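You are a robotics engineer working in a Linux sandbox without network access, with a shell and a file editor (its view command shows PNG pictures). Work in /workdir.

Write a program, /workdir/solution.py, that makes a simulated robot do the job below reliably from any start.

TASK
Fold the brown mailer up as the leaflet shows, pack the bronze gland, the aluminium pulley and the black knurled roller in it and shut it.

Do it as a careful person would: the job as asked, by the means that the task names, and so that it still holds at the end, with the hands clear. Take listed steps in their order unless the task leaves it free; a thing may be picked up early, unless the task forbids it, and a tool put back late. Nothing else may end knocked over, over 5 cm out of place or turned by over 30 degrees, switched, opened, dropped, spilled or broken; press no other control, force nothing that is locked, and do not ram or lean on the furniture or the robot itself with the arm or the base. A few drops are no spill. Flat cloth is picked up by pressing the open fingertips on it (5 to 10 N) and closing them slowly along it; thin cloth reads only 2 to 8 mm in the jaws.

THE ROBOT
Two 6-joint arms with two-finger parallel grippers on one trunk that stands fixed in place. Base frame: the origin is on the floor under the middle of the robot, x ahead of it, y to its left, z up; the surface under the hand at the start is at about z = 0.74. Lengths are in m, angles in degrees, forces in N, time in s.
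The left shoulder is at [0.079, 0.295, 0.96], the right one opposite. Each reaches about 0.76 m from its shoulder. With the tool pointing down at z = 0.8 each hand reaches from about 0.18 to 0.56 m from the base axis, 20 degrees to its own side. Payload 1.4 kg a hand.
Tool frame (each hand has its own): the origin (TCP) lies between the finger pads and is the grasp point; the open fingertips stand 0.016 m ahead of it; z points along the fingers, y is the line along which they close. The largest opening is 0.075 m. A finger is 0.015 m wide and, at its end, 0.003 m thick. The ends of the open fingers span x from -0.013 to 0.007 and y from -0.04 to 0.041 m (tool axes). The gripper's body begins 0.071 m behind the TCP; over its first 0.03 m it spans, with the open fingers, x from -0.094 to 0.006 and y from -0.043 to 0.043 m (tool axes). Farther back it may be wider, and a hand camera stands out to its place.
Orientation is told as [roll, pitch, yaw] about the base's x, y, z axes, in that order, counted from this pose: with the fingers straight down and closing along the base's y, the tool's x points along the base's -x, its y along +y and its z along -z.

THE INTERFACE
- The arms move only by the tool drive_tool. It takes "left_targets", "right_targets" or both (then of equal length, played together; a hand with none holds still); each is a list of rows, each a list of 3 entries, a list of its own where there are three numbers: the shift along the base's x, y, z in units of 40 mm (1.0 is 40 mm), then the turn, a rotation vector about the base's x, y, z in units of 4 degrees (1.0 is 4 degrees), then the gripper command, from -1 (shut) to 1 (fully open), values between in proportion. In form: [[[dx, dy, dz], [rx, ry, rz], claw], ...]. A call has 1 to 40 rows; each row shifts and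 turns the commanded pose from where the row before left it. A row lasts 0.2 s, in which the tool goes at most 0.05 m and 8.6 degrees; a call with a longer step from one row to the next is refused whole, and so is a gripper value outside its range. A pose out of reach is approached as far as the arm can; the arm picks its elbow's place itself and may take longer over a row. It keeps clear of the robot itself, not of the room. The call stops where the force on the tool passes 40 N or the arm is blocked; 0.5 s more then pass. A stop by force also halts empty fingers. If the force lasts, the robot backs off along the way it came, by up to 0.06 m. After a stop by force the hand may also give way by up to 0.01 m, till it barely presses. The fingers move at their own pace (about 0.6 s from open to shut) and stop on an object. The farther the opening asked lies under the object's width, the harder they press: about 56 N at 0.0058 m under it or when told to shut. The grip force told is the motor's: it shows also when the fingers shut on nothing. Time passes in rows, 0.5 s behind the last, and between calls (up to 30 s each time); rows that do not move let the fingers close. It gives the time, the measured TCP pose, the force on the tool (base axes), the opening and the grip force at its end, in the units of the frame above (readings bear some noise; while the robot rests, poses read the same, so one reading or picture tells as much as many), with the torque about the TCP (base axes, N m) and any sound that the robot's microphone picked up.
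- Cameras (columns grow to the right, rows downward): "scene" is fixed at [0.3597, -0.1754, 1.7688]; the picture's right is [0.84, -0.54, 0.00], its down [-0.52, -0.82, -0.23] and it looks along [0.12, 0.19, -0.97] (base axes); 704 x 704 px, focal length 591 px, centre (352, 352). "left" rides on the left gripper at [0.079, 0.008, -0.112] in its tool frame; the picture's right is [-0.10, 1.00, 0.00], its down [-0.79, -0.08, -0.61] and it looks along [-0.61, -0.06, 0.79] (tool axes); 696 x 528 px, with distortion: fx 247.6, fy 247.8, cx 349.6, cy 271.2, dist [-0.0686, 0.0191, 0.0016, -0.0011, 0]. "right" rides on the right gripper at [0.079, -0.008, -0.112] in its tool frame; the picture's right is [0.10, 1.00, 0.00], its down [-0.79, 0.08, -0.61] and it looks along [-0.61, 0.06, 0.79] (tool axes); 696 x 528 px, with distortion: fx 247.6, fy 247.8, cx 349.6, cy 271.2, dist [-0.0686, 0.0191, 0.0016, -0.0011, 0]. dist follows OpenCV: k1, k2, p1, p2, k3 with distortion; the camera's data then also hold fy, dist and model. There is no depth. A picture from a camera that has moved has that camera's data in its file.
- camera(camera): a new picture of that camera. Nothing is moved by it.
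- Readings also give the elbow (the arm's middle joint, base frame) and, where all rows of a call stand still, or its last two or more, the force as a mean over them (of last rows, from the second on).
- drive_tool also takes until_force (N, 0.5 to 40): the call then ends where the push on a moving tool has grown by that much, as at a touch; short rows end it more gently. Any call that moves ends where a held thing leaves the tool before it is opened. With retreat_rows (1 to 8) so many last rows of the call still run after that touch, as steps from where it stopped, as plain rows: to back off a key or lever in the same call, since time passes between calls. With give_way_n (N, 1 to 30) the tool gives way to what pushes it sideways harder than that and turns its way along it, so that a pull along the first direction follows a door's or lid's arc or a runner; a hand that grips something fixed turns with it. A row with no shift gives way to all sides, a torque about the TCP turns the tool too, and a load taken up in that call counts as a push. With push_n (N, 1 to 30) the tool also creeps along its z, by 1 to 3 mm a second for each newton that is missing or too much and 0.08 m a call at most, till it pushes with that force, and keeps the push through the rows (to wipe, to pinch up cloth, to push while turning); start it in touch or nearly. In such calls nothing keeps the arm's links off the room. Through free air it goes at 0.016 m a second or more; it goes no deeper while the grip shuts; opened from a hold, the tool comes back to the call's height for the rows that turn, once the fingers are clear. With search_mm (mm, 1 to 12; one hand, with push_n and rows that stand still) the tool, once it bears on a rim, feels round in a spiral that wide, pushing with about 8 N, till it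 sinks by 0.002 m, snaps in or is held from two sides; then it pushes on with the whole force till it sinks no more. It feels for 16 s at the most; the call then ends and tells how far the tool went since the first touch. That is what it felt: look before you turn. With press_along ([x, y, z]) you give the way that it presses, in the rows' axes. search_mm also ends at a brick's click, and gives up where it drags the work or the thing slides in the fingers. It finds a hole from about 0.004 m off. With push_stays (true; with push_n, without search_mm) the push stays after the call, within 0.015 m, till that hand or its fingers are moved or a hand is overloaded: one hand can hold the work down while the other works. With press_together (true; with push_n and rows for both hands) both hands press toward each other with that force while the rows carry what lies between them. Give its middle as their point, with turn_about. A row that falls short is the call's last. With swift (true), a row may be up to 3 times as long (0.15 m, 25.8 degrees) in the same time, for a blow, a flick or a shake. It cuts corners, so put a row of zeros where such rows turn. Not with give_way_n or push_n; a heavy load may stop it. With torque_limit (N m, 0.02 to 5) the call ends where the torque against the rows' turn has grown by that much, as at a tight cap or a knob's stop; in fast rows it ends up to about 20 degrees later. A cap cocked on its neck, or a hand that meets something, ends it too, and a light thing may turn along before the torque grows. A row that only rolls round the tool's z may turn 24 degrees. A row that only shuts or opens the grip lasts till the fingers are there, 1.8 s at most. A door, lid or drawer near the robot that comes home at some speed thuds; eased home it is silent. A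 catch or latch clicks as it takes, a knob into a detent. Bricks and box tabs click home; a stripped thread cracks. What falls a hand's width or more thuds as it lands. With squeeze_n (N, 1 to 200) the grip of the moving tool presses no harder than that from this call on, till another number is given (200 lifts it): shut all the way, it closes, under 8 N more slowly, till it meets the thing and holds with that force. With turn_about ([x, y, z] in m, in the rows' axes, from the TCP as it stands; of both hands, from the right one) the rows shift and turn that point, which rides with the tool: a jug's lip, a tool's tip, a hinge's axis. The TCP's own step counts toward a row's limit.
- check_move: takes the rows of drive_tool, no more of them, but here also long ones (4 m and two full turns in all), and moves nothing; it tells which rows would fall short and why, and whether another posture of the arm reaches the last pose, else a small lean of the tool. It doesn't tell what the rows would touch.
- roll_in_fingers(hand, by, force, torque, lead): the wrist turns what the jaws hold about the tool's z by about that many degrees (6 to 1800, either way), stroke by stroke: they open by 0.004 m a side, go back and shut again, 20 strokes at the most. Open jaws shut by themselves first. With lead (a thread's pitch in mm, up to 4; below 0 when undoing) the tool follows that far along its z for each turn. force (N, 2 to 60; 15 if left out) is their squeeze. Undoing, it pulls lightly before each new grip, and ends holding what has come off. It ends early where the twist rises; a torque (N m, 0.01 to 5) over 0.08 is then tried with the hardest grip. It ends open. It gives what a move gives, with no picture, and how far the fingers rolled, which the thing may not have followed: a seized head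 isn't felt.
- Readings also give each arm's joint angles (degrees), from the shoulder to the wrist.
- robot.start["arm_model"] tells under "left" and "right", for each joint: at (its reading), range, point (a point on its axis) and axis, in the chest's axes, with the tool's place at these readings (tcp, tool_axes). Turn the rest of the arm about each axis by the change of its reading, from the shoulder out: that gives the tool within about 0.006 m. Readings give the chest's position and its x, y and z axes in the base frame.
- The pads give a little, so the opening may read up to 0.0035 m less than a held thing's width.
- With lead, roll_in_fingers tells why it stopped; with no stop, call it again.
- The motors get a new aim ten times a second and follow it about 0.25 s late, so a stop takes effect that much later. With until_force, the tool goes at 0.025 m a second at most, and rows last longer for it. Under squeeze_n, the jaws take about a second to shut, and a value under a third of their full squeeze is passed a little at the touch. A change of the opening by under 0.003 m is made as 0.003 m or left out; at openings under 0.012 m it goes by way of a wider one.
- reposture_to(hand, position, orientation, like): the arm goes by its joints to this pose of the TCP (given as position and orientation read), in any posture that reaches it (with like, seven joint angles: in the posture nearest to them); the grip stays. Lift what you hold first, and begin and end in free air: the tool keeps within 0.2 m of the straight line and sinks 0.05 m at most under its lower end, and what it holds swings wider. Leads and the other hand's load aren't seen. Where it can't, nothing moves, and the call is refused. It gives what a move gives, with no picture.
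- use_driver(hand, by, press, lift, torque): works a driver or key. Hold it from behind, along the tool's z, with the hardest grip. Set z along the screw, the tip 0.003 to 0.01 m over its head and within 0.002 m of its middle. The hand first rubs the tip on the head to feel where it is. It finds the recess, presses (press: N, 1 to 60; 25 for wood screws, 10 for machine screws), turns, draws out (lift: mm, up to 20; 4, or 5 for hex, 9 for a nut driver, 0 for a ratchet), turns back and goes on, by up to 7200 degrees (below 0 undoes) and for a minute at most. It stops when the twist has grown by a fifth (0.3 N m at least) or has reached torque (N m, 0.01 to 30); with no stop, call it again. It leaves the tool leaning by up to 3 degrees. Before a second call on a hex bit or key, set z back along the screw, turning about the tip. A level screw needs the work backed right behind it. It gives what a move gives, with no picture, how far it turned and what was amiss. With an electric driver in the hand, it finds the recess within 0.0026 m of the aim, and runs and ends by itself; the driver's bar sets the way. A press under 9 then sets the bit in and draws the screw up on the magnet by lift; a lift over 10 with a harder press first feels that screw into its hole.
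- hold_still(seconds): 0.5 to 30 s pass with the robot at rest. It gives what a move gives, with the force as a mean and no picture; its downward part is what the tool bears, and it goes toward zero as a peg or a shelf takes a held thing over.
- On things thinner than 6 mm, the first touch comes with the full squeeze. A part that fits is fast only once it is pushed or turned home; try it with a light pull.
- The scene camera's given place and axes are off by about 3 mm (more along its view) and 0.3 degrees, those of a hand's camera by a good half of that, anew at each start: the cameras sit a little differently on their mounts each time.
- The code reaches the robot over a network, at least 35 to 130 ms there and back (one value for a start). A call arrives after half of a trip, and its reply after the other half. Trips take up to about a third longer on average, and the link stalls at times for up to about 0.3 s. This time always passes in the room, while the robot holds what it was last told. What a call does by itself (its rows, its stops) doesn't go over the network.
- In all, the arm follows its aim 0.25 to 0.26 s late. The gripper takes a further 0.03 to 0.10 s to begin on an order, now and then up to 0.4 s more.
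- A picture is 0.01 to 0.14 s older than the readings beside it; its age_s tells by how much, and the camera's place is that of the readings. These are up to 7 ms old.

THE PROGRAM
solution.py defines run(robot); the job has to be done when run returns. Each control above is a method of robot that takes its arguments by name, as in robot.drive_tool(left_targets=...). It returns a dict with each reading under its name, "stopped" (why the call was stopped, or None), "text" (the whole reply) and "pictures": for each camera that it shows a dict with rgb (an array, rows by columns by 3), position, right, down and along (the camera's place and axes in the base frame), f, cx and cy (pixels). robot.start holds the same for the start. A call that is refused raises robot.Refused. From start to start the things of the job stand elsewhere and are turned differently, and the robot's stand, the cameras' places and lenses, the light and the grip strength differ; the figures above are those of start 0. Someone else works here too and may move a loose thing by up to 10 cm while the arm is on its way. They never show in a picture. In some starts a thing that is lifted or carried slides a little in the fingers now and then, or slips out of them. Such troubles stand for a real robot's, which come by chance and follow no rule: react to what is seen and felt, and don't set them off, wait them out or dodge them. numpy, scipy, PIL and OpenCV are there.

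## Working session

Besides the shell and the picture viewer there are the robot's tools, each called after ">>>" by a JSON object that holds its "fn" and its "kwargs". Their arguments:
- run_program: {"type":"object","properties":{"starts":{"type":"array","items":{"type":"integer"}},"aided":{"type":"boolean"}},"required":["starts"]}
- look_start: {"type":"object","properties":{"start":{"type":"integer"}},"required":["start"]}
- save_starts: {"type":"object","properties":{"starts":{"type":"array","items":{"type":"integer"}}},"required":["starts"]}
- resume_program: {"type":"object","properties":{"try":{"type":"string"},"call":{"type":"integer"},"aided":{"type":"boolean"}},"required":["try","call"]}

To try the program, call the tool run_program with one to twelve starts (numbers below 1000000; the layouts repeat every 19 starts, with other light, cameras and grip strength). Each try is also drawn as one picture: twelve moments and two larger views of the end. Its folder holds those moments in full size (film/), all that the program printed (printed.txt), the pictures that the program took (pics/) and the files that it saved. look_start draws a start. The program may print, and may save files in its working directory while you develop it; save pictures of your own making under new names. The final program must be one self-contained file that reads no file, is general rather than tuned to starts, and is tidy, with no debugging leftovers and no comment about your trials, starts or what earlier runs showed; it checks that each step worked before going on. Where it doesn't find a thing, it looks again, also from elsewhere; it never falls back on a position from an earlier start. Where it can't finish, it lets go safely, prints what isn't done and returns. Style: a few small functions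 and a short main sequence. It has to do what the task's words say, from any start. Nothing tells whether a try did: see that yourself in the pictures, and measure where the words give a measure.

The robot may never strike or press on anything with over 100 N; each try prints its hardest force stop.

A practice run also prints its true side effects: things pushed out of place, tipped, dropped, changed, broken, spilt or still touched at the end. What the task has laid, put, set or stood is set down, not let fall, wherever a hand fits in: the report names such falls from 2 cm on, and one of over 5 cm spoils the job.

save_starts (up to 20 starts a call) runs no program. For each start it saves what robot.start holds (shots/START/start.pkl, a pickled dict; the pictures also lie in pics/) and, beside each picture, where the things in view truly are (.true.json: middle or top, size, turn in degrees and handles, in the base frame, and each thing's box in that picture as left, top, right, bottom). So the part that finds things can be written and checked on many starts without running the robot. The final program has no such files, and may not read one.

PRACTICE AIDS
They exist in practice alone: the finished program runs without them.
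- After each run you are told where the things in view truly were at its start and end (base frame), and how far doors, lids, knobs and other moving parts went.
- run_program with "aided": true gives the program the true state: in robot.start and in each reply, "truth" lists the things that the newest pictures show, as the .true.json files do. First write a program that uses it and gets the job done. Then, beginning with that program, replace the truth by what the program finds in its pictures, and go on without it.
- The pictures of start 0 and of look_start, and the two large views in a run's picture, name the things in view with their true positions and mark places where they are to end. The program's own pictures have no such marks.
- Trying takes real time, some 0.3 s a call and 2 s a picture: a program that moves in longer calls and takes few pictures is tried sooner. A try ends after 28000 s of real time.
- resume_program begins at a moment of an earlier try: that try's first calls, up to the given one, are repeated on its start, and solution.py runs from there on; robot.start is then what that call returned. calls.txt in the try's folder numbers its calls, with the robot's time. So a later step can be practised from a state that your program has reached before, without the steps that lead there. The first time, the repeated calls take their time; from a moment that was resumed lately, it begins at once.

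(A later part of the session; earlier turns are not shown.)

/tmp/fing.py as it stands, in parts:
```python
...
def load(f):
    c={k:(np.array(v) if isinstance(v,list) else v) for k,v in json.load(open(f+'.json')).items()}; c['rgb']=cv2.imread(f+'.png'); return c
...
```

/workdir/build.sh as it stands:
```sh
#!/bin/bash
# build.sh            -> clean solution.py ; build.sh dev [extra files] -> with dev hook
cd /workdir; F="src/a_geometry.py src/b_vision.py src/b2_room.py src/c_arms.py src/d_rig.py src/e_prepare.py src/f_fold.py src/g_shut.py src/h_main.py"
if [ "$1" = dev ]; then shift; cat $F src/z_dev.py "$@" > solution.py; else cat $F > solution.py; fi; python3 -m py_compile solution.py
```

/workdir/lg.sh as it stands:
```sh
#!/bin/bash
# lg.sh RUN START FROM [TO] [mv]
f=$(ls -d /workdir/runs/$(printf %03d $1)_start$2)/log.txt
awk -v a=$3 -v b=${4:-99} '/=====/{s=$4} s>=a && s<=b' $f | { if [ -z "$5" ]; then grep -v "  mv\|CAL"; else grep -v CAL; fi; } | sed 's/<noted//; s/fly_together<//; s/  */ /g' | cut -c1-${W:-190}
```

```bash
cd /workdir && W=200 ./lg.sh 112 302 11 11 mv | head -32 | cut -c1-200;  W=200 ./lg.sh 112 302 11 12 | grep LOOK
```

```text
[228 t0] ===== 11 fold the left ears 
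[232 t345] mv fly r [ 60. -4.1 139.9] e[ 6.1 -2. -0.2] || [381. -14. -91.] t0 F=67 B=99 Fl=16 rbe=-42
[236 t348] mv move<set_back_upright r [ 60. 50.3 151.5] e[1.5 1.9 4.7] F[0. 0.7 0. ] a[ 0.8 -0.2 -0.5] || [381. -14. -91.] t0 F=67 B=88 Fl=16 rbe=-42
[240 t349] mv move<set_back_upright r [ 60. 17.9 147.2] e[ 0.8 0.5 -1. ] || [381. -14. -91.] t0 F=67 B=88 Fl=16 rbe=-42
[246 t351] LOOK set_back_upright<fold_ears [379. -5.5 -90.7] [-2. 8.5 0.3] sh0.88 F=65 B=88 Fl=16 lbe=-42 rbe=-41 
[250 t354] mv fly r [200. 17.9 147.2] e[0.3 1.6 0.6] || [381. -14. -91.] t0 rbe=-42
[254 t356] mv stand_by r [235. -20. 160.] e[-0.9 -1.4 0.9] || [381. -14. -91.] t0 rbe=-42
[258 t360] mv fly r [ 40. -81.6 79.6] e[0.2 2. 4.7] || [381. -14. -91.] t0 F=67 B=88 Fl=16 rbe=-42
[262 t362] mv fly r [ 40. -71.6 39.6] e[-1.2 1.3 1.9] || [381. -14. -91.] t0 F=67 B=88 rbe=-42
[266 t363] mv fly r [ 40. -71.6 39.6] e[-0.4 0.8 -0.4] || [381. -14. -91.] t0 F=67 B=88 rbe=-42
[270 t366] jaws r 0 -> 2.5 31.3 || [379. -13. -91.] t0 F=72 B=88 rbe=-42
[274 t369] mv move<hold_by_front r [ 40. -58.4 43.3] e[ 4.5 -5.1 -4.8] F[ 0. 0. -14.] a[-0.9 -0.9 0.1] || [392. -9. -90.] t0 F=84 B=88 rbe=-42
[281 t371] LOOK hold_by_front<fold_ears [390.2 -1. -89.9] [-1.8 8. 0.1] sh0.87 F=84 B=88 Fl=17 lbe=-42 rbe=-41 
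[285 t376] mv fly l [-116. 88. 13.] e[0.9 3.1 0.1] || [392. -9. -90.] t0 F=84 B=89 lbe=-37 rbe=-42
[289 t378] mv move<sweep l [-129.5 76.9 11.7] e[ 0.6 -6.1 -1.6] F[-1.1 -1.7 0.1] a[-1.4 0.1 -0.2] || [392. -9. -90.] t0 F=84 B=89 lbe=-11
[293 t379] mv move<sweep l [-136.8 66.1 13.2] e[ 2.3 -4.3 -2.8] F[-0.3 -1. 0. ] a[-1.1 0.1 -0.2] || [392. -9. -90.] t0 F=84 B=89
[297 t380] mv move<sweep l [-138.9 53.2 15.2] e[ 2.1 -0.2 -1. ] F[ 0. -0.4 0. ] a[ 0.1 0. -0.3] || [392. -9. -90.] t0 F=84 B=89 lbe=11
[301 t382] mv move<sweep l [-136. 40.2 15.8] e[ 1.3 0.1 -0.6] F[ 0.1 -0.3 0. ] a[ 0.3 -0.1 -0.1] || [392. -9. -90.] t0 F=84 B=89 lbe=27
[305 t383] mv move<sweep l [-129.3 29.1 17. ] e[-0.5 2.1 -0.1] F[ 0.2 -0.2 0.1] a[ 0.4 -0.1 0.3] || [392. -9. -90.] t0 F=84 B=89 lbe=40
[309 t385] mv move<sweep l [-119.6 20.3 20.3] e[0.1 1.2 1.1] F[ 0.5 -0.4 0.2] a[ 0.6 -0.3 0.2] || [392. -9. -90.] t0 F=84 B=89 lbe=58
[313 t386] mv move<sweep l [-107.9 14.6 23.6] e[1.4 0.2 0.9] F[ 0.7 -0.2 0.2] a[ 0. -0.3 0. ] || [392. -9. -90.] t0 F=84 B=89 lbe=77
[317 t388] mv move<sweep l [-95.2 13.4 27.2] e[ 0.6 0.4 -1.5] F[0.4 0. 0.1] a[ 0.2 0.1 -0.1] || [392. -9. -90.] t0 F=84 B=89 lbe=93
[321 t389] mv move<sweep l [-82.9 17.1 30.6] e[-0.8 -1.4 -2.8] F[0.3 0.1 0. ] a[-0.4 0. 0.2] || [392. -9. -90.] t0 F=84 B=89 lbe=110 rbe=-42
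[325 t391] mv move<sweep l [-72.6 25.6 32.8] e[ 0.1 -1.4 -2.4] F[0.5 0.5 0. ] a[-0.3 0.2 -0.1] || [392. -9. -90.] t0 F=84 B=82 lbe=131 rbe=-42
[329 t392] mv move<sweep l [-64.9 36.1 32.1] e[ 0.5 -2.7 -2.9] F[ 0.5 0.7 -0.2] a[-0.3 0.5 -0.3] || [392. -9. -90.] t0 F=84 B=81 lbe=151
[333 t394] mv move<sweep l [-60.9 46.6 30.6] e[ 0.3 -1.2 -1.5] F[ 0.3 1.1 -0.2] a[ 0. 0.4 -0.1] || [392. -9. -90.] t0 F=84 B=81 lbe=172 rbe=-42
[341 t404] mv fly l [-159.5 6.2 83.6] e[ 0.9 -3. -3.3] || [392. -9. -90.] t0 F=84 B=81 lbe=102 rbe=-42
[348 t406] LOOK fold_back_ear<fold_ears [389.3 -0.8 -89.8] [-2.7 8.2 0.2] sh0.92 F=84 B=81 Fl=16 lbe=103 rbe=-43 
[352 t412] mv fly l [-128.3 -76. 30.3] e[3.1 1.6 3.4] || [392. -9. -90.] t0 F=84 B=81 lbe=102 rbe=-42
[356 t413] mv move<sweep l [-132.8 -62.9 31.7] e[3.6 2.8 4.2] F[-0.2 1.5 0.2] a[ 1.3 -0.3 -0.3] || [392. -9. -90.] t0 F=84 B=81 lbe=102 lfe=12 rbe=-42
[360 t414] mv move<sweep l [-134.5 -48.4 31. ] e[ 6.3 -1.8 4.4] F[0.2 0.9 0.1] a[ 0.1 -1.1 -0.8] || [392. -9. -90.] t0 F=84 B=81 lbe=102 lfe=30 rbe=-42
[364 t416] mv move<sweep l [-130.6 -33.6 31.3] e[ 4.3 -4.5 2.7] F[0.5 0.8 0.1] a[-0.6 -0.7 -0.6] || [392. -9. -90.] t0 F=84 B=81 lbe=102 lfe=47 rbe=-42
[246 t351] LOOK set_back_upright<fold_ears [379. -5.5 -90.7] [-2. 8.5 0.3] sh0.88 F=65 B=88 Fl=16 lbe=-42 rbe=-41 
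[281 t371] LOOK hold_by_front<fold_ears [390.2 -1. -89.9] [-1.8 8. 0.1] sh0.87 F=84 B=88 Fl=17 lbe=-42 rbe=-41 
[348 t406] LOOK fold_back_ear<fold_ears [389.3 -0.8 -89.8] [-2.7 8.2 0.2] sh0.92 F=84 B=81 Fl=16 lbe=103 rbe=-43 
[403 t437] LOOK fold_front_ear<fold_ears [389.1 -1. -89.7] [-2.9 8. 0.3] sh0.93 F=83 B=80 Fl=16 lbe=102 lfe=95 lw=-3 rbe=-43(-42) 
[426 t448] LOOK fold_ears [389.8 -0.5 -89.8] [-2.2 8.5 0.2] sh0.94 F=82 B=81 Fl=16 lbe=102 lfe=96 lw=-3 rbe=-43 
[436 t462] LOOK hold_by_front<fold_ears [390. 0.4 -90.1] [-2. 9.4 0.9] sh0.92 F=84 B=81 Fl=16 lbe=103 lfe=95 lw=-4 rbe=-43 
[455 t490] LOOK fold_back_ear<fold_ears [389.1 0.1 -90.2] [-2.9 9.1 0.8] sh0.92 F=84 B=74 Fl=16 lbe=103 lfe=96 lw=-4 rbe=99 
[471 t514] LOOK fold_front_ear<fold_ears [389.4 0. -90.1] [-2.6 9. 0.9] sh0.94 F=84 B=74 Fl=16 lbe=103 lfe=95 lw=-4 rbe=100 rfe=95 
[479 t524] LOOK fold_ears [389.9 0. -90.3] [-2.1 9. 0.7] sh0.94 F=83 B=74 Fl=16 lbe=102 lfe=96 lw=-3 rbe=100 rfe=95 
```

```bash
cd /workdir && python3 - <<'E'
import glob,os
from PIL import Image,ImageDraw
W=Image.new('RGB',(1600,640))
k=0
for s in (300,301,303,304,305,306,307,308,309):
    d=f'runs/110_start{s}'
    F=sorted(glob.glob(d+'/pics/*_scene.png'),key=lambda f:int(os.path.basename(f).split('_')[0]))
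    print(s,len(F),[os.path.basename(f)[:-10] for f in F[-24:]], len(glob.glob(d+'/pics/*_left.png')), len(glob.glob(d+'/pics/*_right.png')))
E
```

```text
300 63 ['456', '461', '494', '499', '521', '536', '541', '554', '558', '578', '588', '593', '612', '625', '630', '650', '660', '674', '683', '695', '705', '714', '726', '734'] 65 58
301 60 ['406', '415', '422', '427', '469', '481', '486', '510', '515', '534', '547', '552', '574', '586', '591', '610', '620', '634', '643', '655', '665', '674', '685', '693'] 59 57
303 56 ['373', '382', '389', '394', '418', '429', '434', '468', '473', '494', '506', '511', '531', '544', '549', '567', '575', '589', '598', '610', '620', '629', '641', '649'] 57 54
304 67 ['526', '536', '541', '561', '576', '581', '600', '610', '615', '619', '639', '654', '659', '672', '676', '698', '706', '721', '730', '742', '752', '761', '773', '781'] 66 64
305 62 ['452', '457', '481', '486', '505', '515', '520', '542', '557', '562', '574', '578', '598', '609', '614', '633', '643', '657', '666', '678', '688', '697', '709', '717'] 64 57
306 57 ['386', '395', '402', '407', '431', '443', '448', '474', '479', '499', '512', '517', '537', '549', '554', '575', '585', '599', '608', '620', '630', '639', '651', '659'] 58 54
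307 60 ['408', '418', '425', '430', '454', '465', '470', '493', '498', '518', '531', '536', '555', '566', '571', '592', '602', '616', '625', '637', '647', '656', '668', '676'] 61 55
308 56 ['389', '401', '408', '413', '438', '451', '456', '480', '485', '505', '518', '523', '542', '554', '559', '580', '591', '605', '614', '626', '636', '645', '657', '665'] 57 55
309 61 ['415', '424', '431', '436', '461', '473', '478', '501', '506', '526', '541', '546', '565', '577', '582', '603', '611', '625', '634', '646', '656', '665', '677', '685'] 59 58
```

```bash
cd /workdir && cat > inbox2.py <<'E'
"""inbox2.py RUN: clean runs: scene picture after packing and at the end, one pair a start"""
import glob,os,sys,json,numpy as np
from PIL import Image,ImageDraw
D=sorted(glob.glob(f'runs/{int(sys.argv[1]):03d}_start*'),key=lambda d:int(d.split('start')[-1]))
W=Image.new('RGB',(1600,200*((len(D)+2)//3)))
W=Image.new('RGB',(6*260,260*((len(D)+2)//3)))
for k,d in enumerate(D):
    F=sorted(glob.glob(d+'/pics/*_scene.png'),key=lambda f:int(os.path.basename(f).split('_')[0]))
    for j,f in enumerate((F[-9],F[-1])):
        p=json.load(open(f[:-4]+'.json')); v=np.array([0.40,0,0.77])-p['position']; z=v@p['along']
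        c=np.array([v@p['right'],v@p['down']])/z*p['f']+(p['cx'],p['cy']); r=0.15/z*p['f']
        i=Image.open(f).convert('RGB').crop((c[0]-r,c[1]-r,c[0]+r,c[1]+r)).resize((260,260),Image.BICUBIC)
        ImageDraw.Draw(i).text((3,3),d.split('start')[-1]+' '+os.path.basename(f)[:-10],fill=(255,255,0)); W.paste(i,((k%3*2+j)*260,k//3*260))
W.save('v/a.png')
E
python3 inbox2.py 110
```

```text
(no output)
```

View /workdir/v/a.png

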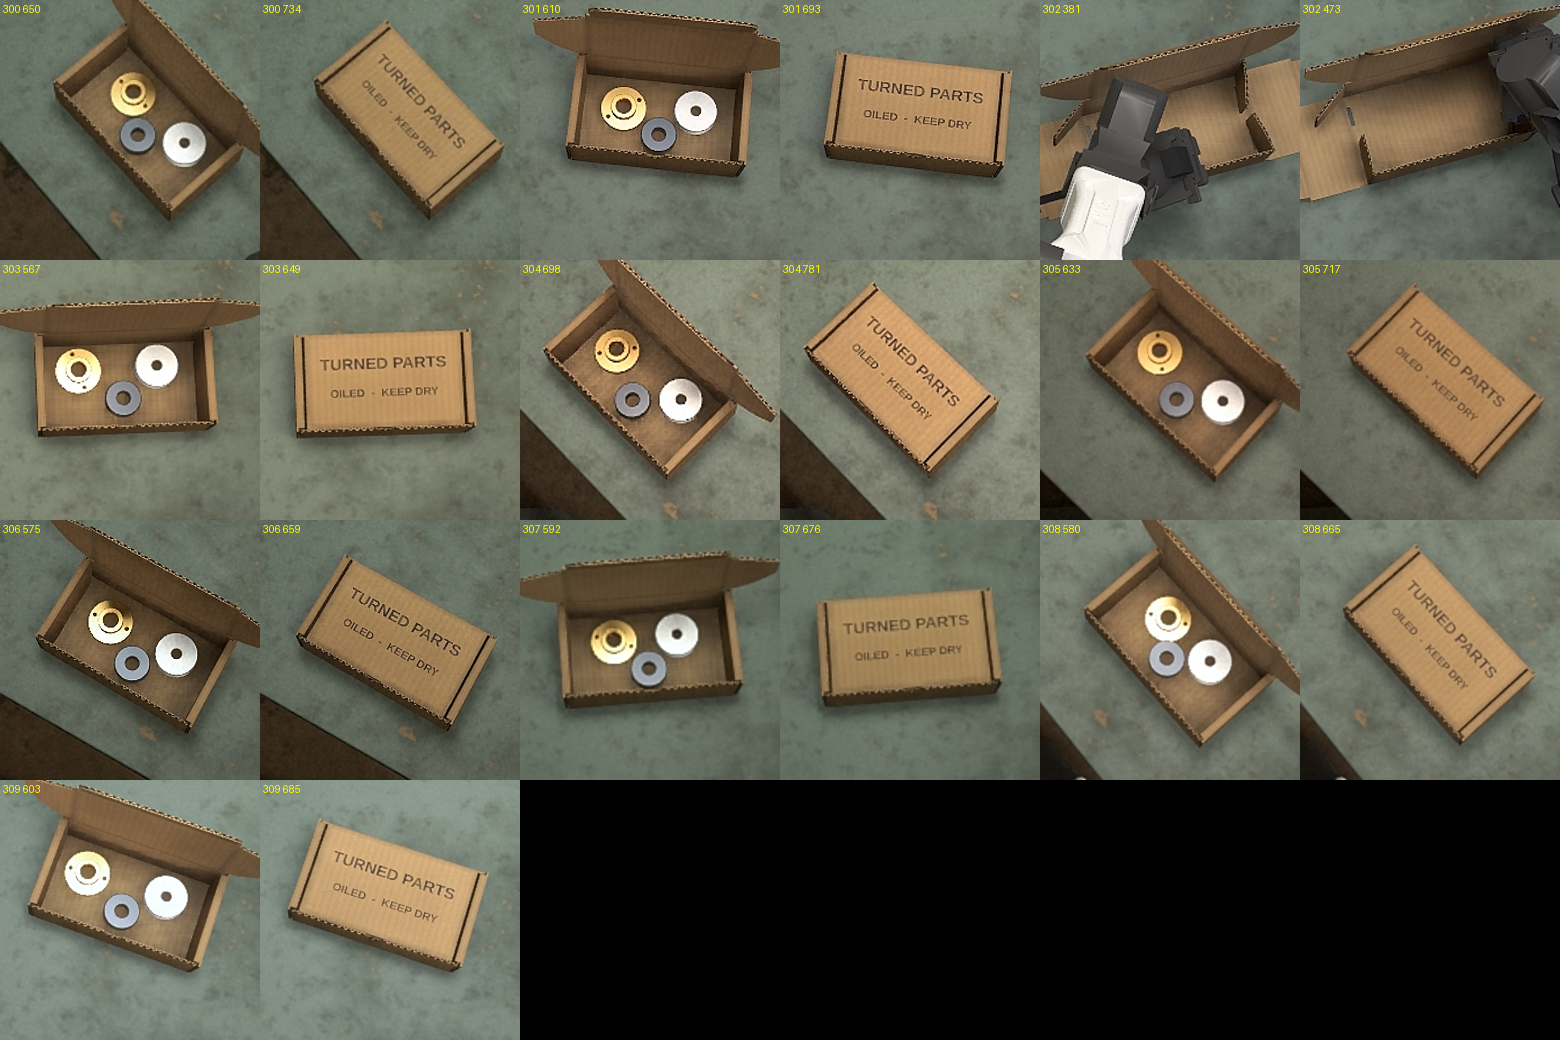

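```bash
cd /workdir; echo "UNTIL, TRIES = 99, 3" > /tmp/x.py; ./build.sh dev /tmp/x.py
```

```text
(no output)
```

>>> {"fn": "run_program", "kwargs": {"starts": [300,304,305,310,311,312,313,314,315,316,317,318], "aided": true}}

```text
start 300: the program ran to its end; ended at 944 s after 674 calls; force stops 0; side effects: none; picture: runs/113_start300/film.png
truly, at the start (base frame, m): brown mailer middle [0.548, 0.084, 0.741], turned 131.0 degrees; bronze gland middle [0.366, 0.162, 0.748], turned 56.0 degrees; brown mailer inside top [0.545, 0.082, 0.743], turned 131.0 degrees; aluminium pulley middle [0.528, 0.38, 0.748], turned 117.0 degrees; black knurled roller middle [0.431, -0.221, 0.748], turned 32.0 degrees; brown mailer tuck flap middle [0.356, -0.081, 0.741], turned to -0.0 degrees (shut 90.0, open 0.0); brown mailer right lid wing middle [0.345, 0.056, 0.741], turned to 0.0 degrees (shut 90.0, open 0.0); brown mailer lid middle [0.418, -0.028, 0.741], turned to -0.0 degrees (shut 90.0, open 0.0); brown mailer right inner wall middle [0.416, 0.239, 0.741], turned to 0.0 degrees (shut 90.0, open 0.0); brown mailer right wall top middle [0.439, 0.212, 0.741], turned to 0.0 degrees (shut 90.0, open 0.0); brown mailer right back ear middle [0.406, 0.119, 0.741], turned to 0.0 degrees (shut 90.0, open 0.0); brown mailer right outer wall middle [0.463, 0.184, 0.741], turned to -0.0 degrees (shut 90.0, open 0.0); brown mailer back wall middle [0.482, 0.028, 0.741], turned to -0.0 degrees (shut 90.0, open 0.0); brown mailer left lid wing middle [0.49, -0.112, 0.741], turned to 0.0 degrees (shut 90.0, open 0.0); brown mailer right front ear middle [0.536, 0.23, 0.741], turned to -0.0 degrees (shut 90.0, open 0.0); brown mailer left back ear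 middle [0.561, -0.061, 0.741], turned to 0.0 degrees (shut 90.0, open 0.0)
truly, at the end (base frame, m): brown mailer middle [0.414, 0.013, 0.741], turned -89.0 degrees; brown mailer left wall top middle [0.413, 0.108, 0.808], turned to 80.5 degrees (shut 90.0, open 0.0); brown mailer right wall top middle [0.415, -0.082, 0.808], turned to 87.3 degrees (shut 90.0, open 0.0); brown mailer left outer wall middle [0.413, 0.112, 0.775], turned to 89.7 degrees (shut 90.0, open 0.0); brown mailer left inner wall middle [0.413, 0.105, 0.776], turned to 98.8 degrees (shut 90.0, open 0.0); brown mailer left lid wing middle [0.414, 0.094, 0.783], turned to 105.1 degrees (shut 90.0, open 0.0); brown mailer right outer wall middle [0.415, -0.085, 0.775], turned to 89.6 degrees (shut 90.0, open 0.0); brown mailer right inner wall middle [0.415, -0.078, 0.775], turned to 92.0 degrees (shut 90.0, open 0.0); brown mailer right lid wing middle [0.416, -0.068, 0.783], turned to 103.3 degrees (shut 90.0, open 0.0); brown mailer lid middle [0.414, 0.013, 0.806], turned to 90.2 degrees (shut 90.0, open 0.0); brown mailer tuck flap middle [0.363, 0.013, 0.776], turned to 89.5 degrees (shut 90.0, open 0.0); brown mailer front wall middle [0.36, 0.013, 0.774], turned to 89.2 degrees (shut 90.0, open 0.0); brown mailer back wall middle [0.467, 0.014, 0.775], turned to 91.1 degrees (shut 90.0, open 0.0)
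truly, parts that move: brown mailer tuck flap turns from 90 (shut) to 0 (open) degrees: -0 at the start, -0 to 127.6 on the way, 89.5 at the end; brown mailer right lid wing turns from 90 (shut) to 0 (open) degrees: 0 at the start, 0 to 172 on the way, 103.3 at the end; brown mailer lid turns from 90 (shut) to 0 (open) degrees: -0 at the start, -5.8 to 90.2 on the way, 90.2 at the end; brown mailer right inner wall turns from 90 (shut) to 0 (open) degrees: 0 at the start, 0 to 111.1 on the way, 92 at the end; brown mailer right wall top turns from 90 (shut) to 0 (open) degrees: 0 at the start, -0.3 to 98.3 on the way, 87.3 at the end; brown mailer right back ear turns from 90 (shut) to 0 (open) degrees: 0 at the start, -75.4 to 170.6 on the way, 89.5 at the end; brown mailer right outer wall turns from 90 (shut) to 0 (open) degrees: -0 at the start, -0 to 90.5 on the way, 89.6 at the end; brown mailer back wall turns from 90 (shut) to 0 (open) degrees: -0 at the start, -0 to 161.5 on the way, 91.1 at the end
ALL DONE
t 944

start 304: the program ran to its end; ended at 1010 s after 668 calls; force stops 0; side effects: none; picture: runs/113_start304/film.png
truly, at the start (base frame, m): brown mailer middle [0.438, 0.074, 0.741], turned -60.0 degrees; bronze gland middle [0.469, 0.304, 0.748], turned 146.0 degrees; brown mailer inside top [0.442, 0.076, 0.743], turned -60.0 degrees; aluminium pulley middle [0.77, 0.261, 0.748], turned 176.0 degrees; black knurled roller middle [0.632, -0.307, 0.748], turned 83.0 degrees; brown mailer left inner wall middle [0.336, 0.25, 0.741], turned to 0.0 degrees (shut 90.0, open 0.0); brown mailer left wall top middle [0.354, 0.22, 0.741], turned to 0.0 degrees (shut 90.0, open 0.0); brown mailer left outer wall middle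 [0.372, 0.188, 0.741], turned to -0.0 degrees (shut 90.0, open 0.0); brown mailer left front ear middle [0.305, 0.134, 0.741], turned to -0.0 degrees (shut 90.0, open 0.0); brown mailer right front ear middle [0.423, -0.072, 0.741], turned to -0.0 degrees (shut 90.0, open 0.0); brown mailer front wall middle [0.363, 0.031, 0.741], turned to 0.0 degrees (shut 90.0, open 0.0); brown mailer left back ear middle [0.453, 0.22, 0.741], turned to 0.0 degrees (shut 90.0, open 0.0); brown mailer right outer wall middle [0.504, -0.04, 0.741], turned to -0.0 degrees (shut 90.0, open 0.0); brown mailer right wall top middle [0.522, -0.071, 0.741], turned to 0.0 degrees (shut 90.0, open 0.0); brown mailer right inner wall middle [0.54, -0.102, 0.741], turned to 0.0 degrees (shut 90.0, open 0.0); brown mailer left lid wing middle [0.532, 0.257, 0.741], turned to 0.0 degrees (shut 90.0, open 0.0)
truly, at the end (base frame, m): brown mailer middle [0.414, -0.004, 0.741], turned -90.0 degrees; brown mailer right wall top middle [0.413, -0.099, 0.808], turned to 89.7 degrees (shut 90.0, open 0.0); brown mailer left wall top middle [0.415, 0.091, 0.808], turned to 80.5 degrees (shut 90.0, open 0.0); brown mailer right outer wall middle [0.413, -0.103, 0.775], turned to 89.6 degrees (shut 90.0, open 0.0); brown mailer left outer wall middle [0.415, 0.094, 0.775], turned to 89.7 degrees (shut 90.0, open 0.0); brown mailer right inner wall middle [0.413, -0.096, 0.775], turned to 89.7 degrees (shut 90.0, open 0.0); brown mailer left inner wall middle [0.415, 0.087, 0.776], turned to 98.8 degrees (shut 90.0, open 0.0); brown mailer right lid wing middle [0.415, -0.086, 0.781], turned to 103.2 degrees (shut 90.0, open 0.0); brown mailer lid middle [0.414, -0.004, 0.805], turned to 91.4 degrees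 (shut 90.0, open 0.0); brown mailer front wall middle [0.36, -0.004, 0.774], turned to 89.2 degrees (shut 90.0, open 0.0); brown mailer tuck flap middle [0.363, -0.004, 0.773], turned to 88.2 degrees (shut 90.0, open 0.0); brown mailer back wall middle [0.467, -0.005, 0.775], turned to 91.1 degrees (shut 90.0, open 0.0)
truly, parts that move: brown mailer left inner wall turns from 90 (shut) to 0 (open) degrees: 0 at the start, -0.1 to 111 on the way, 98.8 at the end; brown mailer left wall top turns from 90 (shut) to 0 (open) degrees: 0 at the start, 0 to 98.4 on the way, 80.5 at the end; brown mailer left outer wall turns from 90 (shut) to 0 (open) degrees: -0 at the start, -0 to 90.5 on the way, 89.7 at the end; brown mailer left front ear turns from 90 (shut) to 0 (open) degrees: -0 at the start, -5.8 to 163.1 on the way, 89.5 at the end; brown mailer right front ear turns from 90 (shut) to 0 (open) degrees: -0 at the start, -5.8 to 166.9 on the way, 89.5 at the end; brown mailer front wall turns from 90 (shut) to 0 (open) degrees: 0 at the start, 0 to 137.8 on the way, 89.2 at the end; brown mailer left back ear turns from 90 (shut) to 0 (open) degrees: 0 at the start, -69.8 to 172 on the way, 89.5 at the end; brown mailer right outer wall turns from 90 (shut) to 0 (open) degrees: -0 at the start, -0 to 90.5 on the way, 89.6 at the end
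ALL DONE
t 1010

start 305: the program ran to its end; ended at 919 s after 632 calls; force stops 0; side effects: none; picture: runs/113_start305/film.png
truly, at the start (base frame, m): brown mailer middle [0.4, -0.045, 0.741], turned -100.0 degrees; bronze gland middle [0.366, 0.366, 0.748], turned -113.0 degrees; brown mailer inside top [0.404, -0.046, 0.743], turned -100.0 degrees; aluminium pulley middle [0.541, 0.176, 0.748], turned -103.0 degrees; black knurled roller middle [0.541, -0.247, 0.748], turned -36.0 degrees; brown mailer right outer wall middle [0.378, -0.175, 0.741], turned to -0.0 degrees (shut 90.0, open 0.0); brown mailer right wall top middle [0.372, -0.211, 0.741], turned to 0.0 degrees (shut 90.0, open 0.0); brown mailer left front ear middle [0.335, 0.086, 0.741], turned to -0.0 degrees (shut 90.0, open 0.0); brown mailer right front ear middle [0.296, -0.148, 0.741], turned to -0.0 degrees (shut 90.0, open 0.0); brown mailer right inner wall middle [0.367, -0.246, 0.741], turned to 0.0 degrees (shut 90.0, open 0.0); brown mailer right back ear middle [0.465, -0.177, 0.741], turned to 0.0 degrees (shut 90.0, open 0.0); brown mailer left wall top middle [0.428, 0.12, 0.741], turned to 0.0 degrees (shut 90.0, open 0.0); brown mailer left outer wall middle [0.422, 0.084, 0.741], turned to -0.0 degrees (shut 90.0, open 0.0); brown mailer left inner wall middle [0.434, 0.155, 0.741], turned to 0.0 degrees (shut 90.0, open 0.0); brown mailer front wall middle [0.315, -0.031, 0.741], turned to 0.0 degrees (shut 90.0, open 0.0); brown mailer back wall middle [0.486, -0.06, 0.741], turned to -0.0 degrees (shut 90.0, open 0.0)
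truly, at the end (base frame, m): brown mailer middle [0.411, -0.009, 0.741], turned -89.0 degrees; brown mailer left wall top middle [0.41, 0.086, 0.808], turned to 82.1 degrees (shut 90.0, open 0.0); brown mailer right wall top middle [0.412, -0.104, 0.808], turned to 89.9 degrees (shut 90.0, open 0.0); brown mailer left outer wall middle [0.41, 0.089, 0.775], turned to 89.6 degrees (shut 90.0, open 0.0); brown mailer left inner wall middle [0.41, 0.082, 0.776], turned to 97.2 degrees (shut 90.0, open 0.0); brown mailer right outer wall middle [0.412, -0.108, 0.775], turned to 89.6 degrees (shut 90.0, open 0.0); brown mailer right inner wall middle [0.412, -0.101, 0.775], turned to 89.4 degrees (shut 90.0, open 0.0); brown mailer right lid wing middle [0.413, -0.091, 0.781], turned to 103.3 degrees (shut 90.0, open 0.0); brown mailer lid middle [0.411, -0.009, 0.805], turned to 91.4 degrees (shut 90.0, open 0.0); brown mailer front wall middle [0.357, -0.01, 0.774], turned to 89.2 degrees (shut 90.0, open 0.0); brown mailer tuck flap middle [0.36, -0.01, 0.773], turned to 88.2 degrees (shut 90.0, open 0.0); brown mailer back wall middle [0.464, -0.009, 0.775], turned to 91.1 degrees (shut 90.0, open 0.0)
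truly, parts that move: brown mailer right outer wall turns from 90 (shut) to 0 (open) degrees: -0 at the start, -0 to 90.5 on the way, 89.6 at the end; brown mailer right wall top turns from 90 (shut) to 0 (open) degrees: 0 at the start, -0.3 to 98.6 on the way, 89.9 at the end; brown mailer left front ear turns from 90 (shut) to 0 (open) degrees: -0 at the start, -13.9 to 165.2 on the way, 89.5 at the end; brown mailer right front ear turns from 90 (shut) to 0 (open) degrees: -0 at the start, -13.9 to 160.4 on the way, 89.5 at the end; brown mailer right inner wall turns from 90 (shut) to 0 (open) degrees: 0 at the start, 0 to 111.2 on the way, 89.4 at the end; brown mailer right back ear turns from 90 (shut) to 0 (open) degrees: 0 at the start, -74.3 to 170.1 on the way, 89.5 at the end; brown mailer left wall top turns from 90 (shut) to 0 (open) degrees: 0 at the start, -0.2 to 98.6 on the way, 82.1 at the end; brown mailer left outer wall turns from 90 (shut) to 0 (open) degrees: -0 at the start, -0 to 90.5 on the way, 89.6 at the end
ALL DONE
t 918

start 310: the program ran to its end; ended at 957 s after 652 calls; force stops 0; side effects: none; picture: runs/113_start310/film.png
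truly, at the start (base frame, m): brown mailer middle [0.525, 0.049, 0.741], turned 106.0 degrees; bronze gland middle [0.621, 0.323, 0.748], turned -28.0 degrees; brown mailer inside top [0.521, 0.048, 0.743], turned 106.0 degrees; aluminium pulley middle [0.325, 0.307, 0.748], turned -28.0 degrees; black knurled roller middle [0.372, -0.167, 0.748], turned 91.0 degrees; brown mailer tuck flap middle [0.281, -0.022, 0.741], turned to -0.0 degrees (shut 90.0, open 0.0); brown mailer left lid wing middle [0.39, -0.106, 0.741], turned to 0.0 degrees (shut 90.0, open 0.0); brown mailer lid middle [0.359, 0.001, 0.741], turned to -0.0 degrees (shut 90.0, open 0.0); brown mailer right back ear middle [0.409, 0.139, 0.741], turned to 0.0 degrees (shut 90.0, open 0.0); brown mailer right lid wing middle [0.328, 0.108, 0.741], turned to 0.0 degrees (shut 90.0, open 0.0); brown mailer right inner wall middle [0.468, 0.244, 0.741], turned to 0.0 degrees (shut 90.0, open 0.0); brown mailer right wall top middle [0.478, 0.21, 0.741], turned to 0.0 degrees (shut 90.0, open 0.0); brown mailer right outer wall middle [0.488, 0.175, 0.741], turned to -0.0 degrees (shut 90.0, open 0.0); brown mailer left back ear middle [0.476, -0.089, 0.741], turned to 0.0 degrees (shut 90.0, open 0.0); brown mailer back wall middle [0.441, 0.025, 0.741], turned to -0.0 degrees (shut 90.0, open 0.0); brown mailer right front ear middle [0.574, 0.187, 0.741], turned to -0.0 degrees (shut 90.0, open 0.0)
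truly, at the end (base frame, m): brown mailer middle [0.414, 0.009, 0.741], turned -89.0 degrees; brown mailer left wall top middle [0.412, 0.104, 0.808], turned to 80.3 degrees (shut 90.0, open 0.0); brown mailer right wall top middle [0.417, -0.086, 0.808], turned to 90.0 degrees (shut 90.0, open 0.0); brown mailer left outer wall middle [0.412, 0.108, 0.775], turned to 89.7 degrees (shut 90.0, open 0.0); brown mailer left inner wall middle [0.412, 0.101, 0.776], turned to 99.0 degrees (shut 90.0, open 0.0); brown mailer right outer wall middle [0.417, -0.089, 0.775], turned to 89.6 degrees (shut 90.0, open 0.0); brown mailer right inner wall middle [0.417, -0.082, 0.775], turned to 89.3 degrees (shut 90.0, open 0.0); brown mailer right lid wing middle [0.418, -0.072, 0.781], turned to 103.3 degrees (shut 90.0, open 0.0); brown mailer lid middle [0.415, 0.009, 0.805], turned to 91.4 degrees (shut 90.0, open 0.0); brown mailer front wall middle [0.36, 0.008, 0.774], turned to 89.2 degrees (shut 90.0, open 0.0); brown mailer tuck flap middle [0.363, 0.008, 0.773], turned to 88.2 degrees (shut 90.0, open 0.0); brown mailer back wall middle [0.468, 0.01, 0.775], turned to 91.2 degrees (shut 90.0, open 0.0)
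truly, parts that move: brown mailer tuck flap turns from 90 (shut) to 0 (open) degrees: -0 at the start, -0 to 132.8 on the way, 88.2 at the end; brown mailer left lid wing turns from 90 (shut) to 0 (open) degrees: 0 at the start, -4 to 172 on the way, 103.2 at the end; brown mailer lid turns from 90 (shut) to 0 (open) degrees: -0 at the start, -5.1 to 91.4 on the way, 91.4 at the end; brown mailer right back ear turns from 90 (shut) to 0 (open) degrees: 0 at the start, -71.4 to 168.7 on the way, 89.5 at the end; brown mailer right lid wing turns from 90 (shut) to 0 (open) degrees: 0 at the start, 0 to 172 on the way, 103.3 at the end; brown mailer right inner wall turns from 90 (shut) to 0 (open) degrees: 0 at the start, 0 to 110.9 on the way, 89.3 at the end; brown mailer right wall top turns from 90 (shut) to 0 (open) degrees: 0 at the start, -0.3 to 98.9 on the way, 90 at the end; brown mailer right outer wall turns from 90 (shut) to 0 (open) degrees: -0 at the start, -0 to 90.5 on the way, 89.6 at the end
ALL DONE
t 956

start 311: the program ran to its end; ended at 907 s after 623 calls; force stops 0; side effects: none; picture: runs/113_start311/film.png
truly, at the start (base frame, m): brown mailer middle [0.269, -0.01, 0.741], turned -84.0 degrees; bronze gland middle [0.514, 0.248, 0.748], turned -40.0 degrees; brown mailer inside top [0.273, -0.01, 0.743], turned -84.0 degrees; aluminium pulley middle [0.586, 0.149, 0.748], turned -85.0 degrees; black knurled roller middle [0.381, -0.418, 0.748], turned -176.0 degrees; brown mailer right outer wall middle [0.282, -0.141, 0.741], turned to -0.0 degrees (shut 90.0, open 0.0); brown mailer right wall top middle [0.285, -0.177, 0.741], turned to 0.0 degrees (shut 90.0, open 0.0); brown mailer right back ear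 middle [0.366, -0.12, 0.741], turned to 0.0 degrees (shut 90.0, open 0.0); brown mailer right inner wall middle [0.289, -0.213, 0.741], turned to 0.0 degrees (shut 90.0, open 0.0); brown mailer right front ear middle [0.195, -0.137, 0.741], turned to -0.0 degrees (shut 90.0, open 0.0); brown mailer back wall middle [0.356, -0.001, 0.741], turned to -0.0 degrees (shut 90.0, open 0.0); brown mailer right lid wing middle [0.451, -0.104, 0.741], turned to 0.0 degrees (shut 90.0, open 0.0); brown mailer front wall middle [0.183, -0.018, 0.741], turned to -0.0 degrees (shut 90.0, open 0.0); brown mailer lid middle [0.441, 0.007, 0.741], turned to -0.0 degrees (shut 90.0, open 0.0); brown mailer left back ear middle [0.342, 0.117, 0.741], turned to 0.0 degrees (shut 90.0, open 0.0); brown mailer left outer wall middle [0.256, 0.121, 0.741], turned to -0.0 degrees (shut 90.0, open 0.0)
truly, at the end (base frame, m): brown mailer middle [0.413, 0.009, 0.741], turned -87.0 degrees; brown mailer left wall top middle [0.408, 0.104, 0.808], turned to 80.0 degrees (shut 90.0, open 0.0); brown mailer right wall top middle [0.418, -0.086, 0.808], turned to 90.2 degrees (shut 90.0, open 0.0); brown mailer left outer wall middle [0.408, 0.107, 0.775], turned to 89.7 degrees (shut 90.0, open 0.0); brown mailer left inner wall middle [0.408, 0.1, 0.776], turned to 99.3 degrees (shut 90.0, open 0.0); brown mailer left lid wing middle [0.41, 0.09, 0.781], turned to 103.1 degrees (shut 90.0, open 0.0); brown mailer right outer wall middle [0.419, -0.09, 0.775], turned to 89.6 degrees (shut 90.0, open 0.0); brown mailer right inner wall middle [0.418, -0.082, 0.775], turned to 89.2 degrees (shut 90.0, open 0.0); brown mailer right lid wing middle [0.419, -0.072, 0.781], turned to 103.3 degrees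 (shut 90.0, open 0.0); brown mailer lid middle [0.414, 0.009, 0.805], turned to 91.4 degrees (shut 90.0, open 0.0); brown mailer front wall middle [0.359, 0.006, 0.774], turned to 89.2 degrees (shut 90.0, open 0.0); brown mailer tuck flap middle [0.362, 0.006, 0.773], turned to 88.2 degrees (shut 90.0, open 0.0); brown mailer back wall middle [0.467, 0.012, 0.775], turned to 91.2 degrees (shut 90.0, open 0.0); leaflet middle [0.766, -0.133, 0.873], turned -99.0 degrees
truly, parts that move: brown mailer right outer wall turns from 90 (shut) to 0 (open) degrees: -0 at the start, -0 to 90.5 on the way, 89.6 at the end; brown mailer right wall top turns from 90 (shut) to 0 (open) degrees: 0 at the start, -0.3 to 98.7 on the way, 90.2 at the end; brown mailer right back ear turns from 90 (shut) to 0 (open) degrees: 0 at the start, -64.2 to 169.9 on the way, 89.5 at the end; brown mailer right inner wall turns from 90 (shut) to 0 (open) degrees: 0 at the start, 0 to 111.1 on the way, 89.2 at the end; brown mailer right front ear turns from 90 (shut) to 0 (open) degrees: -0 at the start, -14.4 to 164.3 on the way, 89.5 at the end; brown mailer back wall turns from 90 (shut) to 0 (open) degrees: -0 at the start, -0 to 158.4 on the way, 91.2 at the end; brown mailer right lid wing turns from 90 (shut) to 0 (open) degrees: 0 at the start, 0 to 172 on the way, 103.3 at the end; brown mailer front wall turns from 90 (shut) to 0 (open) degrees: -0 at the start, -0 to 141.9 on the way, 89.2 at the end
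ALL DONE
t 907

start 312: the program ran to its end; ended at 939 s after 670 calls; force stops 1, the hardest at 40 N; side effects: none; picture: runs/113_start312/film.png
truly, at the start (base frame, m): brown mailer middle [0.358, -0.08, 0.741], turned -30.0 degrees; bronze gland middle [0.319, 0.351, 0.748], turned -176.0 degrees; brown mailer inside top [0.36, -0.076, 0.743], turned -30.0 degrees; aluminium pulley middle [0.505, 0.363, 0.748], turned -73.0 degrees; black knurled roller middle [0.428, -0.306, 0.748], turned 133.0 degrees; brown mailer front wall middle [0.315, -0.155, 0.741], turned to 0.0 degrees (shut 90.0, open 0.0); brown mailer left front ear middle [0.212, -0.094, 0.741], turned to -0.0 degrees (shut 90.0, open 0.0); brown mailer left outer wall middle [0.244, -0.014, 0.741], turned to -0.0 degrees (shut 90.0, open 0.0); brown mailer back wall middle [0.402, -0.004, 0.741], turned to -0.0 degrees (shut 90.0, open 0.0); brown mailer left lid wing middle [0.348, 0.125, 0.741], turned to 0.0 degrees (shut 90.0, open 0.0); brown mailer left wall top middle [0.213, 0.004, 0.741], turned to -0.0 degrees (shut 90.0, open 0.0); brown mailer right front ear middle [0.418, -0.213, 0.741], turned to -0.0 degrees (shut 90.0, open 0.0); brown mailer left back ear middle [0.298, 0.054, 0.741], turned to 0.0 degrees (shut 90.0, open 0.0); brown mailer right outer wall middle [0.472, -0.146, 0.741], turned to -0.0 degrees (shut 90.0, open 0.0); brown mailer left inner wall middle [0.182, 0.022, 0.741], turned to -0.0 degrees (shut 90.0, open 0.0); brown mailer right back ear middle [0.504, -0.065, 0.741], turned to 0.0 degrees (shut 90.0, open 0.0)
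truly, at the end (base frame, m): brown mailer left wall top middle [0.398, 0.111, 0.808], turned to 81.0 degrees (shut 90.0, open 0.0); brown mailer right wall top middle [0.406, -0.08, 0.808], turned to 89.8 degrees (shut 90.0, open 0.0); brown mailer left outer wall middle [0.398, 0.114, 0.775], turned to 89.6 degrees (shut 90.0, open 0.0); brown mailer left inner wall middle [0.398, 0.107, 0.776], turned to 98.3 degrees (shut 90.0, open 0.0); brown mailer left lid wing middle [0.399, 0.096, 0.783], turned to 104.2 degrees (shut 90.0, open 0.0); brown mailer right outer wall middle [0.406, -0.083, 0.775], turned to 89.6 degrees (shut 90.0, open 0.0); brown mailer right inner wall middle [0.406, -0.076, 0.775], turned to 89.5 degrees (shut 90.0, open 0.0); brown mailer right lid wing middle [0.406, -0.066, 0.783], turned to 103.3 degrees (shut 90.0, open 0.0); brown mailer lid middle [0.402, 0.015, 0.806], turned to 90.1 degrees (shut 90.0, open 0.0); brown mailer tuck flap middle [0.35, 0.013, 0.776], turned to 89.6 degrees (shut 90.0, open 0.0); brown mailer front wall middle [0.347, 0.013, 0.774], turned to 89.2 degrees (shut 90.0, open 0.0); brown mailer back wall middle [0.455, 0.018, 0.775], turned to 91.1 degrees (shut 90.0, open 0.0); leaflet middle [0.774, 0.066, 0.873], turned -78.0 degrees
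truly, parts that move: brown mailer front wall turns from 90 (shut) to 0 (open) degrees: 0 at the start, 0 to 142.3 on the way, 89.2 at the end; brown mailer left front ear turns from 90 (shut) to 0 (open) degrees: -0 at the start, -16.1 to 162 on the way, 89.5 at the end; brown mailer left outer wall turns from 90 (shut) to 0 (open) degrees: -0 at the start, -0 to 90.5 on the way, 89.6 at the end; brown mailer back wall turns from 90 (shut) to 0 (open) degrees: -0 at the start, -0 to 158 on the way, 91.1 at the end; brown mailer left lid wing turns from 90 (shut) to 0 (open) degrees: 0 at the start, -2.2 to 172 on the way, 104.2 at the end; brown mailer left wall top turns from 90 (shut) to 0 (open) degrees: -0 at the start, -0 to 98.4 on the way, 81 at the end; brown mailer right front ear turns from 90 (shut) to 0 (open) degrees: -0 at the start, -16.1 to 163.5 on the way, 89.5 at the end; brown mailer left back ear turns from 90 (shut) to 0 (open) degrees: 0 at the start, -62.7 to 172 on the way, 89.5 at the end
t591 14 roll in the left wall: stopped in row 1 (right hand): the force on the tool passed its limit at 40 N (the reading
ALL DONE
t 939

start 313: the program ran to its end; ended at 977 s after 690 calls; force stops 0; side effects: none; picture: runs/113_start313/film.png
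truly, at the start (base frame, m): brown mailer middle [0.425, -0.101, 0.741], turned -96.0 degrees; bronze gland middle [0.473, 0.302, 0.748], turned -169.0 degrees; brown mailer inside top [0.429, -0.102, 0.743], turned -96.0 degrees; aluminium pulley middle [0.536, 0.18, 0.748], turned 22.0 degrees; black knurled roller middle [0.561, -0.396, 0.748], turned 10.0 degrees; brown mailer left front ear middle [0.351, 0.025, 0.741], turned to -0.0 degrees (shut 90.0, open 0.0); brown mailer left inner wall middle [0.444, 0.101, 0.741], turned to 0.0 degrees (shut 90.0, open 0.0); brown mailer left wall top middle [0.441, 0.066, 0.741], turned to 0.0 degrees (shut 90.0, open 0.0); brown mailer front wall middle [0.338, -0.093, 0.741], turned to 0.0 degrees (shut 90.0, open 0.0); brown mailer right front ear middle [0.328, -0.211, 0.741], turned to -0.0 degrees (shut 90.0, open 0.0); brown mailer left outer wall middle [0.437, 0.03, 0.741], turned to -0.0 degrees (shut 90.0, open 0.0); brown mailer right outer wall middle [0.412, -0.232, 0.741], turned to -0.0 degrees (shut 90.0, open 0.0); brown mailer right wall top middle [0.409, -0.268, 0.741], turned to 0.0 degrees (shut 90.0, open 0.0); brown mailer left back ear middle [0.521, 0.009, 0.741], turned to 0.0 degrees (shut 90.0, open 0.0); brown mailer right inner wall middle [0.405, -0.304, 0.741], turned to 0.0 degrees (shut 90.0, open 0.0); brown mailer back wall middle [0.511, -0.11, 0.741], turned to -0.0 degrees (shut 90.0, open 0.0)
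truly, at the end (base frame, m): brown mailer right wall top middle [0.414, -0.111, 0.808], turned to 89.7 degrees (shut 90.0, open 0.0); brown mailer right outer wall middle [0.414, -0.114, 0.775], turned to 89.6 degrees (shut 90.0, open 0.0); brown mailer right inner wall middle [0.414, -0.107, 0.775], turned to 89.6 degrees (shut 90.0, open 0.0); brown mailer left wall top middle [0.422, 0.08, 0.808], turned to 80.2 degrees (shut 90.0, open 0.0); brown mailer right lid wing middle [0.416, -0.097, 0.781], turned to 103.3 degrees (shut 90.0, open 0.0); brown mailer left outer wall middle [0.422, 0.083, 0.775], turned to 89.7 degrees (shut 90.0, open 0.0); brown mailer left inner wall middle [0.421, 0.076, 0.776], turned to 99.1 degrees (shut 90.0, open 0.0); brown mailer lid middle [0.418, -0.015, 0.805], turned to 91.4 degrees (shut 90.0, open 0.0); brown mailer front wall middle [0.363, -0.013, 0.774], turned to 89.2 degrees (shut 90.0, open 0.0); brown mailer back wall middle [0.471, -0.018, 0.775], turned to 91.1 degrees (shut 90.0, open 0.0)
truly, parts that move: brown mailer left front ear turns from 90 (shut) to 0 (open) degrees: -0 at the start, -8 to 162.2 on the way, 89.5 at the end; brown mailer left inner wall turns from 90 (shut) to 0 (open) degrees: 0 at the start, 0 to 111.7 on the way, 99.1 at the end; brown mailer left wall top turns from 90 (shut) to 0 (open) degrees: 0 at the start, 0 to 98.6 on the way, 80.2 at the end; brown mailer front wall turns from 90 (shut) to 0 (open) degrees: 0 at the start, 0 to 138.8 on the way, 89.2 at the end; brown mailer right front ear turns from 90 (shut) to 0 (open) degrees: -0 at the start, -8 to 162.4 on the way, 89.5 at the end; brown mailer left outer wall turns from 90 (shut) to 0 (open) degrees: -0 at the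 start, -0 to 90.5 on the way, 89.7 at the end; brown mailer right outer wall turns from 90 (shut) to 0 (open) degrees: -0 at the start, -0 to 90.5 on the way, 89.6 at the end; brown mailer right wall top turns from 90 (shut) to 0 (open) degrees: 0 at the start, -0.3 to 98.6 on the way, 89.7 at the end
ALL DONE
t 976

start 314: the program ran to its end; ended at 940 s after 621 calls; force stops 0; side effects: none; picture: runs/113_start314/film.png
truly, at the start (base frame, m): brown mailer middle [0.371, 0.037, 0.741], turned -101.0 degrees; bronze gland middle [0.336, 0.265, 0.748], turned -47.0 degrees; brown mailer inside top [0.375, 0.036, 0.743], turned -101.0 degrees; aluminium pulley middle [0.535, 0.243, 0.748], turned -148.0 degrees; black knurled roller middle [0.556, -0.235, 0.748], turned 101.0 degrees; brown mailer right wall top middle [0.339, -0.128, 0.741], turned to 0.0 degrees (shut 90.0, open 0.0); brown mailer right outer wall middle [0.346, -0.092, 0.741], turned to -0.0 degrees (shut 90.0, open 0.0); brown mailer right inner wall middle [0.333, -0.163, 0.741], turned to 0.0 degrees (shut 90.0, open 0.0); brown mailer right front ear middle [0.265, -0.064, 0.741], turned to -0.0 degrees (shut 90.0, open 0.0); brown mailer right back ear middle [0.433, -0.096, 0.741], turned to 0.0 degrees (shut 90.0, open 0.0); brown mailer left front ear middle [0.31, 0.17, 0.741], turned to -0.0 degrees (shut 90.0, open 0.0); brown mailer front wall middle [0.286, 0.053, 0.741], turned to 0.0 degrees (shut 90.0, open 0.0); brown mailer left outer wall middle [0.397, 0.166, 0.741], turned to -0.0 degrees (shut 90.0, open 0.0); brown mailer left wall top middle [0.404, 0.201, 0.741], turned to 0.0 degrees (shut 90.0, open 0.0); brown mailer back wall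 middle [0.457, 0.02, 0.741], turned to -0.0 degrees (shut 90.0, open 0.0); brown mailer left inner wall middle [0.41, 0.236, 0.741], turned to 0.0 degrees (shut 90.0, open 0.0)
truly, at the end (base frame, m): brown mailer middle [0.416, -0.008, 0.741], turned -92.0 degrees; brown mailer right wall top middle [0.413, -0.104, 0.808], turned to 89.4 degrees (shut 90.0, open 0.0); brown mailer left wall top middle [0.419, 0.087, 0.808], turned to 80.3 degrees (shut 90.0, open 0.0); brown mailer right outer wall middle [0.413, -0.107, 0.775], turned to 89.6 degrees (shut 90.0, open 0.0); brown mailer left outer wall middle [0.419, 0.09, 0.775], turned to 89.7 degrees (shut 90.0, open 0.0); brown mailer right inner wall middle [0.413, -0.1, 0.775], turned to 90.0 degrees (shut 90.0, open 0.0); brown mailer left inner wall middle [0.419, 0.083, 0.776], turned to 99.0 degrees (shut 90.0, open 0.0); brown mailer right lid wing middle [0.415, -0.09, 0.781], turned to 103.3 degrees (shut 90.0, open 0.0); brown mailer lid middle [0.416, -0.008, 0.805], turned to 91.4 degrees (shut 90.0, open 0.0); brown mailer front wall middle [0.362, -0.007, 0.774], turned to 89.2 degrees (shut 90.0, open 0.0); brown mailer back wall middle [0.469, -0.01, 0.775], turned to 91.2 degrees (shut 90.0, open 0.0)
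truly, parts that move: brown mailer right wall top turns from 90 (shut) to 0 (open) degrees: 0 at the start, -0.3 to 98.8 on the way, 89.4 at the end; brown mailer right outer wall turns from 90 (shut) to 0 (open) degrees: -0 at the start, -0 to 90.5 on the way, 89.6 at the end; brown mailer right inner wall turns from 90 (shut) to 0 (open) degrees: 0 at the start, 0 to 111.1 on the way, 90 at the end; brown mailer right front ear turns from 90 (shut) to 0 (open) degrees: -0 at the start, -12.7 to 164.3 on the way, 89.5 at the end; brown mailer right back ear turns from 90 (shut) to 0 (open) degrees: 0 at the start, -66.2 to 167.3 on the way, 89.5 at the end; brown mailer left front ear turns from 90 (shut) to 0 (open) degrees: -0 at the start, -12.7 to 162.9 on the way, 89.5 at the end; brown mailer front wall turns from 90 (shut) to 0 (open) degrees: 0 at the start, 0 to 141.1 on the way, 89.2 at the end; brown mailer left outer wall turns from 90 (shut) to 0 (open) degrees: -0 at the start, -0 to 90.5 on the way, 89.7 at the end
ALL DONE
t 939

start 315: the program ran to its end; ended at 900 s after 629 calls; force stops 0; side effects: none; picture: runs/113_start315/film.png
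truly, at the start (base frame, m): brown mailer middle [0.399, 0.038, 0.741], turned -85.0 degrees; bronze gland middle [0.603, 0.24, 0.748], turned -127.0 degrees; brown mailer inside top [0.403, 0.038, 0.743], turned -85.0 degrees; aluminium pulley middle [0.517, 0.208, 0.748], turned -17.0 degrees; black knurled roller middle [0.636, -0.25, 0.748], turned -118.0 degrees; brown mailer right front ear middle [0.323, -0.087, 0.741], turned to -0.0 degrees (shut 90.0, open 0.0); brown mailer left wall top middle [0.385, 0.205, 0.741], turned to 0.0 degrees (shut 90.0, open 0.0); brown mailer left inner wall middle [0.382, 0.241, 0.741], turned to 0.0 degrees (shut 90.0, open 0.0); brown mailer left outer wall middle [0.388, 0.169, 0.741], turned to -0.0 degrees (shut 90.0, open 0.0); brown mailer left front ear middle [0.304, 0.15, 0.741], turned to -0.0 degrees (shut 90.0, open 0.0); brown mailer right wall top middle [0.412, -0.129, 0.741], turned to 0.0 degrees (shut 90.0, open 0.0); brown mailer right outer wall middle [0.409, -0.093, 0.741], turned to -0.0 degrees (shut 90.0, open 0.0); brown mailer right inner wall middle [0.415, -0.165, 0.741], turned to 0.0 degrees (shut 90.0, open 0.0); brown mailer left back ear middle [0.474, 0.163, 0.741], turned to 0.0 degrees (shut 90.0, open 0.0); brown mailer front wall middle [0.312, 0.031, 0.741], turned to 0.0 degrees (shut 90.0, open 0.0); brown mailer right back ear middle [0.494, -0.073, 0.741], turned to 0.0 degrees (shut 90.0, open 0.0)
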